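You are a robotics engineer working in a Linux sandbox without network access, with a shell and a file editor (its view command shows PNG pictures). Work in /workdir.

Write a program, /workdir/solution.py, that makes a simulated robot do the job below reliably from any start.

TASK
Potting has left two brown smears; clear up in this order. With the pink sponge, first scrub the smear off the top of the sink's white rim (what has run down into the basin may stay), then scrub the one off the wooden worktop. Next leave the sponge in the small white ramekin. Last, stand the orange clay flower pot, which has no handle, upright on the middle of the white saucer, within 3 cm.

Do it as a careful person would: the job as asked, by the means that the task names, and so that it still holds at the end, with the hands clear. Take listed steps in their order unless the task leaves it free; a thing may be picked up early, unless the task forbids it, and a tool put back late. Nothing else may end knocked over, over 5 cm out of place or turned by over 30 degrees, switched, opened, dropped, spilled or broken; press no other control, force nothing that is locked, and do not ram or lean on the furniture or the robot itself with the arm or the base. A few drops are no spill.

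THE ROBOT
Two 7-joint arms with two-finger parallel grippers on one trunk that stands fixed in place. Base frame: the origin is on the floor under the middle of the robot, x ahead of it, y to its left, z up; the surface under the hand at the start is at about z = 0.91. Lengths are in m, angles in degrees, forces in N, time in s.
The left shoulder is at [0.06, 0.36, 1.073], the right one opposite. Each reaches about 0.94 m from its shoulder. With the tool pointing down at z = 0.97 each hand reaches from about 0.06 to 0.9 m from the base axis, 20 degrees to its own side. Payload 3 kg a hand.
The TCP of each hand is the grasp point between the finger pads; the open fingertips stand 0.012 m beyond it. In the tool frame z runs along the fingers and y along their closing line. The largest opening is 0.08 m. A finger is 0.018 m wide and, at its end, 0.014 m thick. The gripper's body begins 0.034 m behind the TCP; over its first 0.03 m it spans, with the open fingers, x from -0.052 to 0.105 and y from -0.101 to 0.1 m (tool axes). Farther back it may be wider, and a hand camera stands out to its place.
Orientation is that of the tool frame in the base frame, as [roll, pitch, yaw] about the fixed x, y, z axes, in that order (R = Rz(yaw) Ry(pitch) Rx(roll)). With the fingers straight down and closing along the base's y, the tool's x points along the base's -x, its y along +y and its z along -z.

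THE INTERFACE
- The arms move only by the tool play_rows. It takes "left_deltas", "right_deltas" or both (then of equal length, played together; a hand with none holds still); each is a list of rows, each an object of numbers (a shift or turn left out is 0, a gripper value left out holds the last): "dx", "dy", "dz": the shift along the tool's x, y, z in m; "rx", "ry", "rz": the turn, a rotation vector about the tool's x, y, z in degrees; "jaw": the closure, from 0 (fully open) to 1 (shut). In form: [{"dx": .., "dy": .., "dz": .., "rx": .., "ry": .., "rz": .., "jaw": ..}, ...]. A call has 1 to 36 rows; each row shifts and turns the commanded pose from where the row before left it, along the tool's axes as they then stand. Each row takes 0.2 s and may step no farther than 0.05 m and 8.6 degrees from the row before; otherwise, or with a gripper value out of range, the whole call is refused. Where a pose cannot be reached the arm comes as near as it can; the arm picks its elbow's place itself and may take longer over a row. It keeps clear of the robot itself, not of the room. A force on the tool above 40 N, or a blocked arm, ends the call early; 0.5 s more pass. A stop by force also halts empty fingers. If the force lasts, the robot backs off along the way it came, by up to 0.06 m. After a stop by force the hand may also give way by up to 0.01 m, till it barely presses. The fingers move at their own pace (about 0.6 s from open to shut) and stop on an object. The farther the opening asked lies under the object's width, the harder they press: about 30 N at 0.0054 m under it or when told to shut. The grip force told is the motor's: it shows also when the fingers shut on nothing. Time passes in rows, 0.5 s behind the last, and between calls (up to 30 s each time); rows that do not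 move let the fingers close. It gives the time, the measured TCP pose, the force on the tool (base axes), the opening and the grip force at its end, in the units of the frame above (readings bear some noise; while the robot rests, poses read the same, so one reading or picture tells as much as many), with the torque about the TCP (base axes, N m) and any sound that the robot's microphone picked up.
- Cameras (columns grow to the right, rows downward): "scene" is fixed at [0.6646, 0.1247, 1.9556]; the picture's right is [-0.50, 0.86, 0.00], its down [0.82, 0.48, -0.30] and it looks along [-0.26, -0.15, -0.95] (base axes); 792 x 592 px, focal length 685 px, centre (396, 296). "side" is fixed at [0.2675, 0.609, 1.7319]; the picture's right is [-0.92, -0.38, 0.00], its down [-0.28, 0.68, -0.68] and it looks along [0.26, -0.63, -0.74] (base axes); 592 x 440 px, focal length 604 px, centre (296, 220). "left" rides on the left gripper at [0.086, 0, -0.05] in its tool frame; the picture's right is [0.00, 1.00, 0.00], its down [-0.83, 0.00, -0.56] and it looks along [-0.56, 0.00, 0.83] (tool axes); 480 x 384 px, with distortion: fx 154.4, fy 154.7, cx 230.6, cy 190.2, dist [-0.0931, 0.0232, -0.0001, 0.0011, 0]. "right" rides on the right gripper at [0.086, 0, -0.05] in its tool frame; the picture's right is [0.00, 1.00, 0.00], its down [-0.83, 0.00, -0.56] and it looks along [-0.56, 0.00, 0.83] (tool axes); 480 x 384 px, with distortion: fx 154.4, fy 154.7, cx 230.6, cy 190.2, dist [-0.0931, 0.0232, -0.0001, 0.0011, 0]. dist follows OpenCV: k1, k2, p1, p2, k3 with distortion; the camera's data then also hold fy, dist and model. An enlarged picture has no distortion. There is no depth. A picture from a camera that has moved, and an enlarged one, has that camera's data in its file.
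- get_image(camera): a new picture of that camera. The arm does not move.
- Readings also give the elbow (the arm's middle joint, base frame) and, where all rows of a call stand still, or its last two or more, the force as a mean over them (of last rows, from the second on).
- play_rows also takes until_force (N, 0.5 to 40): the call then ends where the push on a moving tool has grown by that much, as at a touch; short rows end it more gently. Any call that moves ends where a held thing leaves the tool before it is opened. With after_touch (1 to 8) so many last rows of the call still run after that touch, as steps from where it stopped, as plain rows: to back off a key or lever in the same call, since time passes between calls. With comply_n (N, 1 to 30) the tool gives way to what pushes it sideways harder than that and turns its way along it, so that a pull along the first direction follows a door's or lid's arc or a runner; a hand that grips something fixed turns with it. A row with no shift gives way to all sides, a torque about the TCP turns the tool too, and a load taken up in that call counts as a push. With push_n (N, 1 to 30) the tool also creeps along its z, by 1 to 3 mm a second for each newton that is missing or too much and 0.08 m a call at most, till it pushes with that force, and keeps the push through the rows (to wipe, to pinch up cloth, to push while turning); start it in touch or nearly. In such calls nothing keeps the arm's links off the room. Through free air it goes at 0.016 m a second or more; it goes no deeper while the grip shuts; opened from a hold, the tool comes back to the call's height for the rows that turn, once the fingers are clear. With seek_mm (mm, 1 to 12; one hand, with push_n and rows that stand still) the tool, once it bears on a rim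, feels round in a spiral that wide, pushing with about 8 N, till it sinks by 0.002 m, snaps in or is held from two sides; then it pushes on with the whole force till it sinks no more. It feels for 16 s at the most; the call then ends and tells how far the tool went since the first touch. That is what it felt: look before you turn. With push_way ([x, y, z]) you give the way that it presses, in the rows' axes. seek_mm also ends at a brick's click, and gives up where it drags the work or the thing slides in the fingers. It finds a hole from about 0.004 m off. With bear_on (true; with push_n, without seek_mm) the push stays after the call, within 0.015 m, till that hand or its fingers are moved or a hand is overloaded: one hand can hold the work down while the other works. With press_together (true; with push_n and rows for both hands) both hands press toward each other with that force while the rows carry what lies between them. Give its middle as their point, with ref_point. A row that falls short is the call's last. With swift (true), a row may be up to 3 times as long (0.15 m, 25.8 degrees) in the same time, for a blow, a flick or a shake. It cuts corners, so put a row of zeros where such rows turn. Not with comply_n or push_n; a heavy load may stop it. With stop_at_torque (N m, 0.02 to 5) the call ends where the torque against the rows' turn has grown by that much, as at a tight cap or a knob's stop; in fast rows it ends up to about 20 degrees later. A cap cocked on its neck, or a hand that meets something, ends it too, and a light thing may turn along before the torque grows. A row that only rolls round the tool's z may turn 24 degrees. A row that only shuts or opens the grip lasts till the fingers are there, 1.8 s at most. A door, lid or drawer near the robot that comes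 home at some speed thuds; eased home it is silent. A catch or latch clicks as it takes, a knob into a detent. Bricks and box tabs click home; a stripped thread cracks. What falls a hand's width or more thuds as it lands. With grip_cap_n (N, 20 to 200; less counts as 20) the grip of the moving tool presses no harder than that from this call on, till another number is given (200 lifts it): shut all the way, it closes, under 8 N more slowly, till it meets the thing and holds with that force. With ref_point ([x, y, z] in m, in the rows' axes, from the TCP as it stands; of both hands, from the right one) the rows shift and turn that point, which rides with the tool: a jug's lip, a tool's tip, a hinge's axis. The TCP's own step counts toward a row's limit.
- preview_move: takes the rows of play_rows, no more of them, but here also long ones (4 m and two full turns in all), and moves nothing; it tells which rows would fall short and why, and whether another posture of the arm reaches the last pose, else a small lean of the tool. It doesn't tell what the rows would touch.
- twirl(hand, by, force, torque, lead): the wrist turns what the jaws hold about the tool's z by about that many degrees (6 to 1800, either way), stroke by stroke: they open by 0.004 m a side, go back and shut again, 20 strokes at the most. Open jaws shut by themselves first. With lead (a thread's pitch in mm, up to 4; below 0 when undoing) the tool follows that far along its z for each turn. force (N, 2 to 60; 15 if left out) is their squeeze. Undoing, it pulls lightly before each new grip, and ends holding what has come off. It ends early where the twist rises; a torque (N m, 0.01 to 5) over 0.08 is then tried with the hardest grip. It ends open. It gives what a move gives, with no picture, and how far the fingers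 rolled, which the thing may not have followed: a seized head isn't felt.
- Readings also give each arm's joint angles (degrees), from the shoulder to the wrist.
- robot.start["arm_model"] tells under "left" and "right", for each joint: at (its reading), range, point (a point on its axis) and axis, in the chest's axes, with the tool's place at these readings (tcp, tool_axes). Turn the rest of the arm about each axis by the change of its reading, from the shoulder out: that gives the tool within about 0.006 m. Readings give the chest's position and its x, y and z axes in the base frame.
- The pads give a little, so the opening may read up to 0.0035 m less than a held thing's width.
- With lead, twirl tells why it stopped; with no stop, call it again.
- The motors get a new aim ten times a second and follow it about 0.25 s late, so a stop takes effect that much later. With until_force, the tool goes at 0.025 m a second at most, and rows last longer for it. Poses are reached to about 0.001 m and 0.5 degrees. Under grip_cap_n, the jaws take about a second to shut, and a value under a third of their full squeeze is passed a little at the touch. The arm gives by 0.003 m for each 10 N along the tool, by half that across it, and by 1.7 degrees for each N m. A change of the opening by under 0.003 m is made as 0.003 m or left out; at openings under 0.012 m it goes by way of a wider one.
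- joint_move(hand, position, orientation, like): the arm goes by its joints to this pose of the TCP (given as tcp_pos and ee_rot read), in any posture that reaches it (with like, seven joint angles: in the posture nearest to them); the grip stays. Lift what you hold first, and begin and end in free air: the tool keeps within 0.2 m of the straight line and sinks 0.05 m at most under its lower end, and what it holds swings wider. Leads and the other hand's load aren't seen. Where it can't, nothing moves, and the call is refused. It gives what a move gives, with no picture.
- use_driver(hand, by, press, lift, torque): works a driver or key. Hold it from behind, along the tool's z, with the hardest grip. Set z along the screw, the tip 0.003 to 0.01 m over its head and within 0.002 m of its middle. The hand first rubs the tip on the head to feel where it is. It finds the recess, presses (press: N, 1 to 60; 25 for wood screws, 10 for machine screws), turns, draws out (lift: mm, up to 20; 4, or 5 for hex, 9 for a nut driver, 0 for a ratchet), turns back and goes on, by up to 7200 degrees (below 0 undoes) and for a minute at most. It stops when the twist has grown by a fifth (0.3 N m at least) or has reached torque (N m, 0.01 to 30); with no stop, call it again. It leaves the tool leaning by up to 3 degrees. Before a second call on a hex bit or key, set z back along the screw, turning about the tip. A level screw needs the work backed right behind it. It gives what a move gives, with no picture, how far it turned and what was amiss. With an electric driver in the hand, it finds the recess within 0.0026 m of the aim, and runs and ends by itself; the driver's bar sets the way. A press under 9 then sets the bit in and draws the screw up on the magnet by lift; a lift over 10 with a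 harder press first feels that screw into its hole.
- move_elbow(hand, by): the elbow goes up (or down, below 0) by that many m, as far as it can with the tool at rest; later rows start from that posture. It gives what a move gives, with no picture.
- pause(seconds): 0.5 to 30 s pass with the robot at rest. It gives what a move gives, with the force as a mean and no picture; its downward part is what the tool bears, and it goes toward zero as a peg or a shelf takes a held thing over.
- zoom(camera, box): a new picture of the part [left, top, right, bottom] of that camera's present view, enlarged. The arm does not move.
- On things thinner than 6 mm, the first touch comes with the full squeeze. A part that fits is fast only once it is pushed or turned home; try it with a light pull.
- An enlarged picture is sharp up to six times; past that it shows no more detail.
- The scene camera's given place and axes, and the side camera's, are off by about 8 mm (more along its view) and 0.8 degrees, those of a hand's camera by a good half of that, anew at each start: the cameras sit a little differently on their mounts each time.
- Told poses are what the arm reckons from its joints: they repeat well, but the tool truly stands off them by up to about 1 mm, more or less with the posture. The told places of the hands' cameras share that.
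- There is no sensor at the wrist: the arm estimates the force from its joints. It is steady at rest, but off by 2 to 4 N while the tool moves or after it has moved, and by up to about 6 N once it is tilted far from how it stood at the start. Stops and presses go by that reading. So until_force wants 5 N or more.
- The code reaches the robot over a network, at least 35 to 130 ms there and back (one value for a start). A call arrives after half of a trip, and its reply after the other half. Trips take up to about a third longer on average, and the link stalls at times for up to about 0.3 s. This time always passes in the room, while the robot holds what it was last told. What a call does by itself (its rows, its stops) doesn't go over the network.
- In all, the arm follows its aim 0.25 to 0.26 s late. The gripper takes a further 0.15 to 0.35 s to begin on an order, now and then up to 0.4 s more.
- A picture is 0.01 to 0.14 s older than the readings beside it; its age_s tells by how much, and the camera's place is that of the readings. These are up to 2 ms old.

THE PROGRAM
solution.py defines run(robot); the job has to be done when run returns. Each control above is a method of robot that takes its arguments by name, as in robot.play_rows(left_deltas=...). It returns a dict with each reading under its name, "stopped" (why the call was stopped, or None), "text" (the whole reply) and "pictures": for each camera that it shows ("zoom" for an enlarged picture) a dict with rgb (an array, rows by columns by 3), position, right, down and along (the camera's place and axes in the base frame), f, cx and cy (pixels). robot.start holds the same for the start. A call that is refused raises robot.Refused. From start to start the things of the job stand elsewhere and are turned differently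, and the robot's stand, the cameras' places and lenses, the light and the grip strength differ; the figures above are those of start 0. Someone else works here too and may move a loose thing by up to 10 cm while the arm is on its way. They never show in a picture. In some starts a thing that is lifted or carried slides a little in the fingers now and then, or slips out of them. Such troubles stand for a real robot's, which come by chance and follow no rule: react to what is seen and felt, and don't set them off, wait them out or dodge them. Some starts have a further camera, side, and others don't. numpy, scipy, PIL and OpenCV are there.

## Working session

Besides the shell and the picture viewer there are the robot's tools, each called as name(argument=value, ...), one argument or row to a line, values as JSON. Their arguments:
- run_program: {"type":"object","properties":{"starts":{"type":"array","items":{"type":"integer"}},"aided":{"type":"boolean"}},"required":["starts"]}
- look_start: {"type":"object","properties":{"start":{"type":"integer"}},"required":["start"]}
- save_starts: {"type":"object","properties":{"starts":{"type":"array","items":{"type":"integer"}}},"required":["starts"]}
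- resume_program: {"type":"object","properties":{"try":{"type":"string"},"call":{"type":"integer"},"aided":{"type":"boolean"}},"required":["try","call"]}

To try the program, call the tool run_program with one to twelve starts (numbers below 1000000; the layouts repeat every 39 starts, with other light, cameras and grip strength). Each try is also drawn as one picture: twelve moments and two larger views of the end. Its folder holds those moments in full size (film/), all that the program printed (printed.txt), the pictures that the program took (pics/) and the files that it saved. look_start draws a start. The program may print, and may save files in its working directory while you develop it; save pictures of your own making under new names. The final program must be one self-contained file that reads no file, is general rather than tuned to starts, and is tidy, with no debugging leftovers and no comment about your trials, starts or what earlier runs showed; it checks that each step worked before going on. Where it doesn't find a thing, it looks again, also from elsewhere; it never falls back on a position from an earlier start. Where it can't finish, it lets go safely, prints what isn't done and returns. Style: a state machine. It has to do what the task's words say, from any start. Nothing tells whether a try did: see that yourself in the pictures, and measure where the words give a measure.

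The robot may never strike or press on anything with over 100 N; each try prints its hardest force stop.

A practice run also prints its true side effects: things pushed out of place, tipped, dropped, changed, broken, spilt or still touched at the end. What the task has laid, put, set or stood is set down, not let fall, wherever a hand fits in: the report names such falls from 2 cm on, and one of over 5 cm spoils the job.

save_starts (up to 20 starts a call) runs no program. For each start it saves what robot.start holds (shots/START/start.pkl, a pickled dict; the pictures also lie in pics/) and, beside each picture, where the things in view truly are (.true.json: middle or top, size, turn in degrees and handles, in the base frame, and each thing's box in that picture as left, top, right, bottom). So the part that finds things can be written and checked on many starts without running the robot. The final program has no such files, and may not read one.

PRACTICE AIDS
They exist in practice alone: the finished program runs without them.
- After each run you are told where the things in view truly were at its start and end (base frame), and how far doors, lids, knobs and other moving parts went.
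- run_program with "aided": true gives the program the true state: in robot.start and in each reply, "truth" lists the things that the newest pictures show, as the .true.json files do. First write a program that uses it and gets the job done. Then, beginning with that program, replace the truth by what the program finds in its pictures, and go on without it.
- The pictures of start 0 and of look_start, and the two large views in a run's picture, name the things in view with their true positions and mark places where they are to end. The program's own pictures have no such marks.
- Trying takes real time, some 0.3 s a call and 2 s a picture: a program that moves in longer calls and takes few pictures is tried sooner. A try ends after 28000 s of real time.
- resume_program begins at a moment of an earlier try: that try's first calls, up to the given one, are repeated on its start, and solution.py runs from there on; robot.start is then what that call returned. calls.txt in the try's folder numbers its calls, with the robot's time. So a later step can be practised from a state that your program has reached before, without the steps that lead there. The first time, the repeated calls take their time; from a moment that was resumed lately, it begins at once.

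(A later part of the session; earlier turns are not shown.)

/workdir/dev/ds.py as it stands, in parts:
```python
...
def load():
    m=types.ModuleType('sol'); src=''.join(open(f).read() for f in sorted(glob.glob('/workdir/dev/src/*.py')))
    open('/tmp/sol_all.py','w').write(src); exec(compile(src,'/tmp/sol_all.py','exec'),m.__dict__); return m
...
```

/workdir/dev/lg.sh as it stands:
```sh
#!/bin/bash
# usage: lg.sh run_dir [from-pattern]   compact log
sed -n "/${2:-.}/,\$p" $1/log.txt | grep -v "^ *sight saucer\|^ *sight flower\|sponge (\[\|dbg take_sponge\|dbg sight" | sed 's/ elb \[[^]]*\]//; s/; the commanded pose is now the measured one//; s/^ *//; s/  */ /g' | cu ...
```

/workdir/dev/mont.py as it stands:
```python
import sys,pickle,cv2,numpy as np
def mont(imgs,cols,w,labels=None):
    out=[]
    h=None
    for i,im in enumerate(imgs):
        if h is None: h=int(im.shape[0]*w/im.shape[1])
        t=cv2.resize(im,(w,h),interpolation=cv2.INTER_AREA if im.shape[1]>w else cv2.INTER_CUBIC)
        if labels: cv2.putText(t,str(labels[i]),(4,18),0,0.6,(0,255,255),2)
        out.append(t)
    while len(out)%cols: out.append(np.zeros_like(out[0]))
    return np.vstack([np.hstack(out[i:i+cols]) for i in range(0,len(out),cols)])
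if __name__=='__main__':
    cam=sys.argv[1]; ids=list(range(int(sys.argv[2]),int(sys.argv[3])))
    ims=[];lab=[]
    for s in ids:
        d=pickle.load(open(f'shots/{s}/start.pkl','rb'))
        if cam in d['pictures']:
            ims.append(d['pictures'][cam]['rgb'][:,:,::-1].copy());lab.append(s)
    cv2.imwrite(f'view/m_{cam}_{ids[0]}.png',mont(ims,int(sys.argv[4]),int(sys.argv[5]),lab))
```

View /workdir/runs/020_start41/film.png

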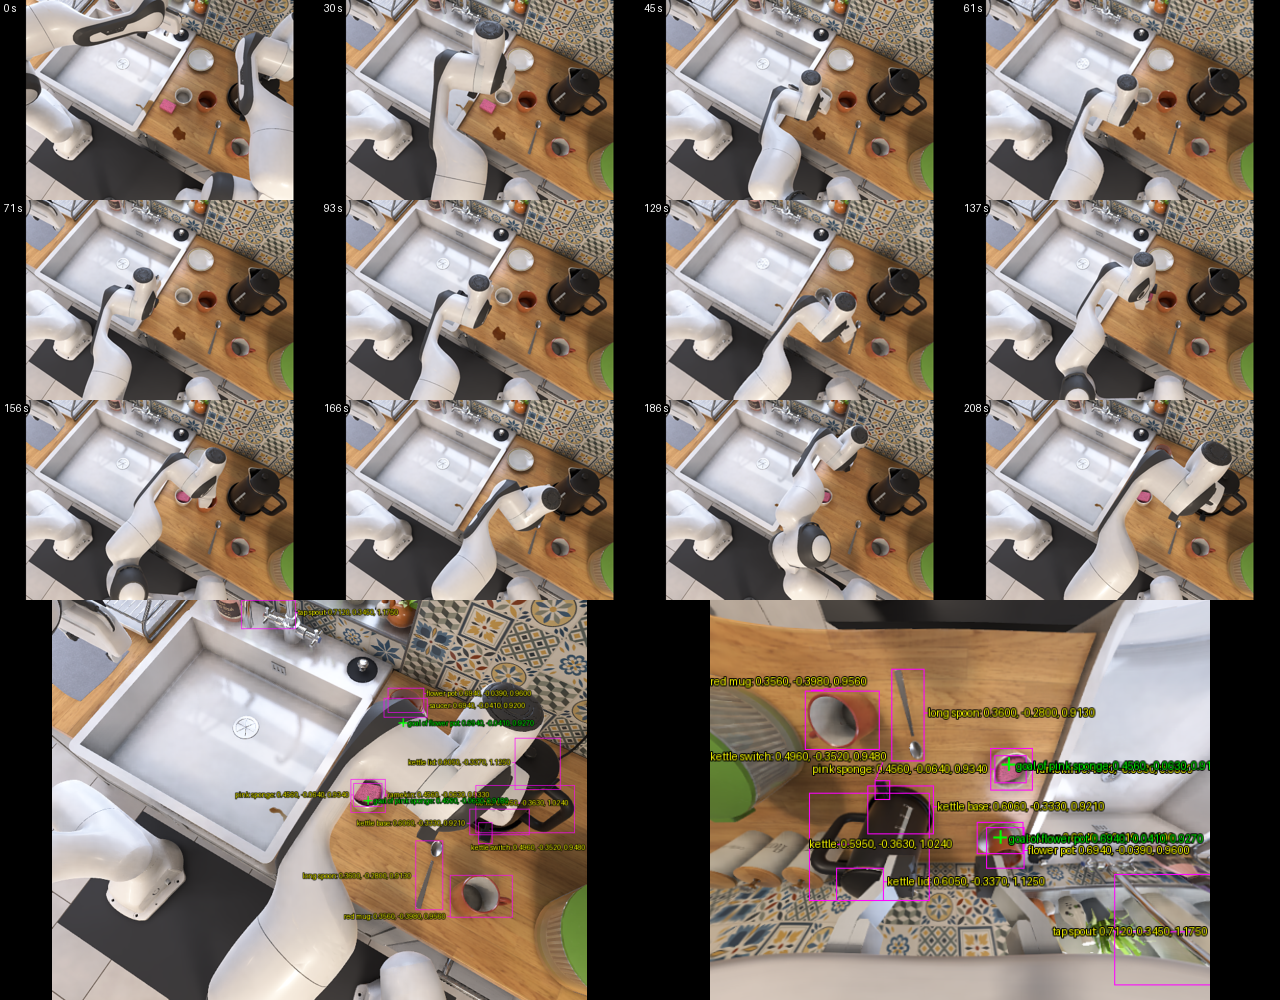

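```bash
cd /workdir; dev/lg.sh runs/020_start45 LEAVE_SPONGE | head -90; cat dev/t15.py; cat dev/v.py
```

```text
97.2 LEAVE_SPONGE
pic 15 [0.5, -0.058, 0.998, -74.601, 0.1] op 0.0248 gf 4.1 F [-1.8 1.3 -0.7] 
dbg check_load 0.9697894415624047
dbg vacated ('ramekin', 0.18)
105.2 setback: the ramekin has left its place
105.2 RECOVER
pic 16 [0.5, -0.058, 1.008, -75.1, 0.0] op 0.0248 gf 4.3 F [-1.3 0.4 -0.9] 
dbg check_load 0.9674946335479914
106.1 FIND_AGAIN
pic 17 [0.532, -0.112, 1.025, -59.9, 0.2] op 0.0248 gf 4.4 F [-1. 1.4 -1.5] 
dbg check_load 0.9903003754693367
sight ramekin ([0.4999, -0.0568], 'err', '')
109.1 LEAVE_SPONGE
pic 18 [0.501, -0.059, 0.998, -74.7, -0.0] op 0.0248 gf 4.9 F [-0.8 1.7 -0.7] 
dbg check_load 0.9730474732006126
sight ramekin ([0.5002, -0.0571], 'err', '')
pic 19 [0.501, -0.06, 0.987, -75.2, -0.1] op 0.0248 gf 4.5 F [-0.8 0.5 -0.2] 
dbg check_load 0.9610742305371153
sight ramekin ([0.5003, -0.0574], 'err', '')
pic 20 [0.5, -0.06, 0.97, -75.201, 0.4] op 0.0248 gf 4.9 F [-0.9 1.5 0.7] 
sight ramekin ([0.5007, -0.0589], 'err', '')
119.8 PRESS_SPONGE_IN
pic 21 [0.504, -0.071, 0.999, -74.7, -0.0] op 0.0 gf 26.0 F [-1.9 0.4 -2.2] 
sight ramekin ([0.5007, -0.0586], 'err', '')
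130.1 CHECK_SPONGE
pic 22 [0.534, -0.114, 1.025, -60.0, 0.1] op 0.0 gf 26.0 F [-0.8 1.7 -2. ] 
sight ramekin ([0.4998, -0.0557], 'err', '')
dbg check_sponge 0.03414910203083656
131.9 FIND_POT
pic 23 [0.455, -0.223, 1.06, -59.999, 0.1] op 0.0359 gf 0.0 F [-0.5 1.2 -1.1] 
135.8 TAKE_POT
pic 24 [0.427, -0.161, 1.034, 20.225, 21.9] op 0.0359 gf 0.0 F [-0.4 -0.2 -2.3] 
dbg take_pot (([ 0.4421, -0.2036, 0.9104]), np.float64(0.0031424041361180588), ([0.1993, 0.474 ]), np.float64(0.3708279339460204))
pic 25 [0.428, -0.16, 1.012, 19.676, 22.2] op 0.0359 gf 0.0 F [-1. -0.4 -2.3] 
dbg take_pot (([ 0.4424, -0.204 , 0.9099]), np.float64(0.003403023994298726), ([ 0.0757, -0.5667]), np.float64(0.5429554652590514))
pic 26 [0.427, -0.161, 0.979, 20.125, 21.9] op 0.0359 gf 0.1 F [-0.9 0. -1.8] 
dbg take_pot (([ 0.4411, -0.2064, 0.9083]), np.float64(0.008165141654965994), ([-1.1212, 4.2974]), np.float64(0.5809144767328998))
pic 27 [0.427, -0.162, 0.993, 19.889, 22.11] op 0.0037 gf 35.2 F [-1.1 0.4 -6. ] 
dbg note_hang (([ 0.0302, -0.0374, 0.0647]), ([ 2.2269, -1.93 ]), np.float64(0.22503108149039827))
150.4 STAND_POT
pic 28 [0.47, -0.155, 1.0, 19.963, 22.0] op 0.0052 gf 17.9 F [-0.8 1.2 -7.1] 
dbg check_load 0.7895984483873285
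dbg note_hang (([ 0.0305, -0.0218, 0.0747]), ([12.7892, 2.1402]), np.float64(0.31741081134965443))
152.1 setback: the pot has slid in the fingers
152.1 RECOVER
pic 29 [0.471, -0.155, 1.009, 19.9, 21.9] op 0.0037 gf 34.6 F [-0.7 0. -4.7] 
dbg check_load 0.7890070921985816
dbg note_hang (([ 0.0325, -0.0334, 0.0672]), ([7.1833, 6.262 ]), np.float64(0.531164112855939))
153.0 STAND_POT
pic 30 [0.51, -0.146, 1.007, 19.838, 22.5] op 0.0037 gf 34.5 F [-2.3 0.6 -3.3] 
dbg check_load 0.9803749501396091
dbg note_hang (([ 0.0328, -0.0331, 0.0681]), ([7.5902, 6.3522]), np.float64(0.6610084781837733))
pic 31 [0.56, -0.136, 1.026, 19.9, 24.0] op 0.0037 gf 34.9 F [-0.9 0.4 -5.5] 
dbg check_load 0.9731554412473878
dbg note_hang (([ 0.0325, -0.033 , 0.0694]), ([8.0466, 5.0789]), np.float64(0.6059943514198797))
pic 32 [0.6, -0.128, 1.026, 19.818, 24.2] op 0.0037 gf 34.4 F [-1.1 0.5 -5.8] 
dbg check_load 0.9834321448875173
dbg note_hang (([ 0.0325, -0.0332, 0.0698]), ([7.4383, 4.6661]), np.float64(0.5373938106305671))
pic 33 [0.64, -0.119, 1.028, 19.842, 24.8] op 0.0037 gf 35.4 F [-1.4 0.4 -4.3] 
dbg check_load 0.98133936505372
dbg note_hang (([ 0.0324, -0.0339, 0.0703]), ([7.1776, 3.7743]), np.float64(0.4055141726917588))
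pic 34 [0.68, -0.111, 1.027, 19.9, 26.3] op 0.0037 gf 35.3 F [-1.4 -1. -5.7] 
dbg check_load 0.9764116649163906
dbg note_hang (([ 0.0342, -0.0356, 0.0705]), ([8.0895, 7.5637]), np.float64(1.3667297482015806))
pic 35 [0.68, -0.111, 1.027, 19.9, 26.3] op 0.0037 gf 35.3 F [-1.4 -1. -5.7] 
dbg check_load 0.9924664264657713
dbg note_hang (([ 0.0342, -0.0358, 0.071 ]), ([8.482 , 8.0447]), np.float64(1.2988966221526481))
pic 36 [0.679, -0.111, 1.018, 19.9, 26.4] op 0.0037 gf 35.1 F [-1.3 -0.7 -5. ] 
dbg check_load 0.9803937586798465
dbg note_hang (([ 0.0349, -0.0357, 0.0707]), ([7.9787, 7.7552]), np.float64(1.3242858968282207))
pic 37 [0.679, -0.111, 1.014, 19.9, 26.4] op 0.0037 gf 35.0 F [-0.8 -1.2 -5.1] 
dbg check_load 0.9873939194199555
dbg note_hang (([ 0.035 , -0.0355, 0.0705]), ([9.144 , 8.9261]), np.float64(2.1273628981008654))
171.0 CHECK_POT
pic 38 [0.69, -0.21, 1.11, -90.0, 0.1] op 0.0355 gf 0.2 F [-0.8 2.2 -1.5] 
177.8 the pot stands 6 mm off the saucer's middle
183.0 done: scrub the smear off the sink's rim
183.0 done: scrub the smear off the worktop
183.0 done: leave the sponge in the ramekin
183.0 done: stand the flower pot on the saucer
import sys,numpy as np,cv2
fs=sys.argv[1:]
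ims=[]
for f in fs:
    m=np.load(f); im=cv2.applyColorMap(np.clip((m+.05)/.25*255,0,255).astype(np.uint8),cv2.COLORMAP_JET)
    s=400/max(im.shape[:2]); im=cv2.resize(im,None,fx=s,fy=s,interpolation=cv2.INTER_NEAREST)[::-1,::-1]
    c=np.zeros((400,400,3),np.uint8); c[:im.shape[0],:im.shape[1]]=im; ims.append(c)
cv2.imwrite('view/m.png',np.hstack(ims))
import sys,cv2,glob
sys.path.insert(0,'dev')
from mont import mont
# usage: v.py cols width files...
fs=sys.argv[3:]
ims=[]
for f in fs:
    if f.endswith('.pkl'):
        import pickle
        ims.append(pickle.load(open(f,'rb'))['pic']['rgb'][:,:,::-1].copy())
    else: ims.append(cv2.imread(f))
cv2.imwrite('view/v.png',mont(ims,int(sys.argv[1]),int(sys.argv[2]),[f.split('/')[-1][:-4] for f in fs]))
```

```bash
cd /workdir; cat > dev/chk.py <<'E'
import sys,re,glob,cv2,pickle,numpy as np
# montage of the last rim / worktop check pictures of dev runs
ims=[]
for d in sys.argv[1:]:
    row=[]
    for k in ('rim_smear','worktop_rest'):
        f=sorted(glob.glob(f'{d}/map*_{k}.npy'))[-1]; n=re.search(r'map(\d+)',f)[1]
        im=pickle.load(open(f'{d}/v{n}.pkl','rb'))['pic']['rgb'][:,:,::-1][20:260,70:390].copy()
        cv2.putText(im,d.split('start')[-1]+k[:3],(4,16),0,.5,(0,255,255),1); row.append(im)
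    ims.append(np.hstack(row))
while len(ims)%2: ims.append(ims[0]*0)
cv2.imwrite('view/v.png',np.vstack([np.hstack(ims[i:i+2]) for i in range(0,len(ims),2)]))
E
python3 dev/chk.py runs/020_start*
```

```text
(no output)
```

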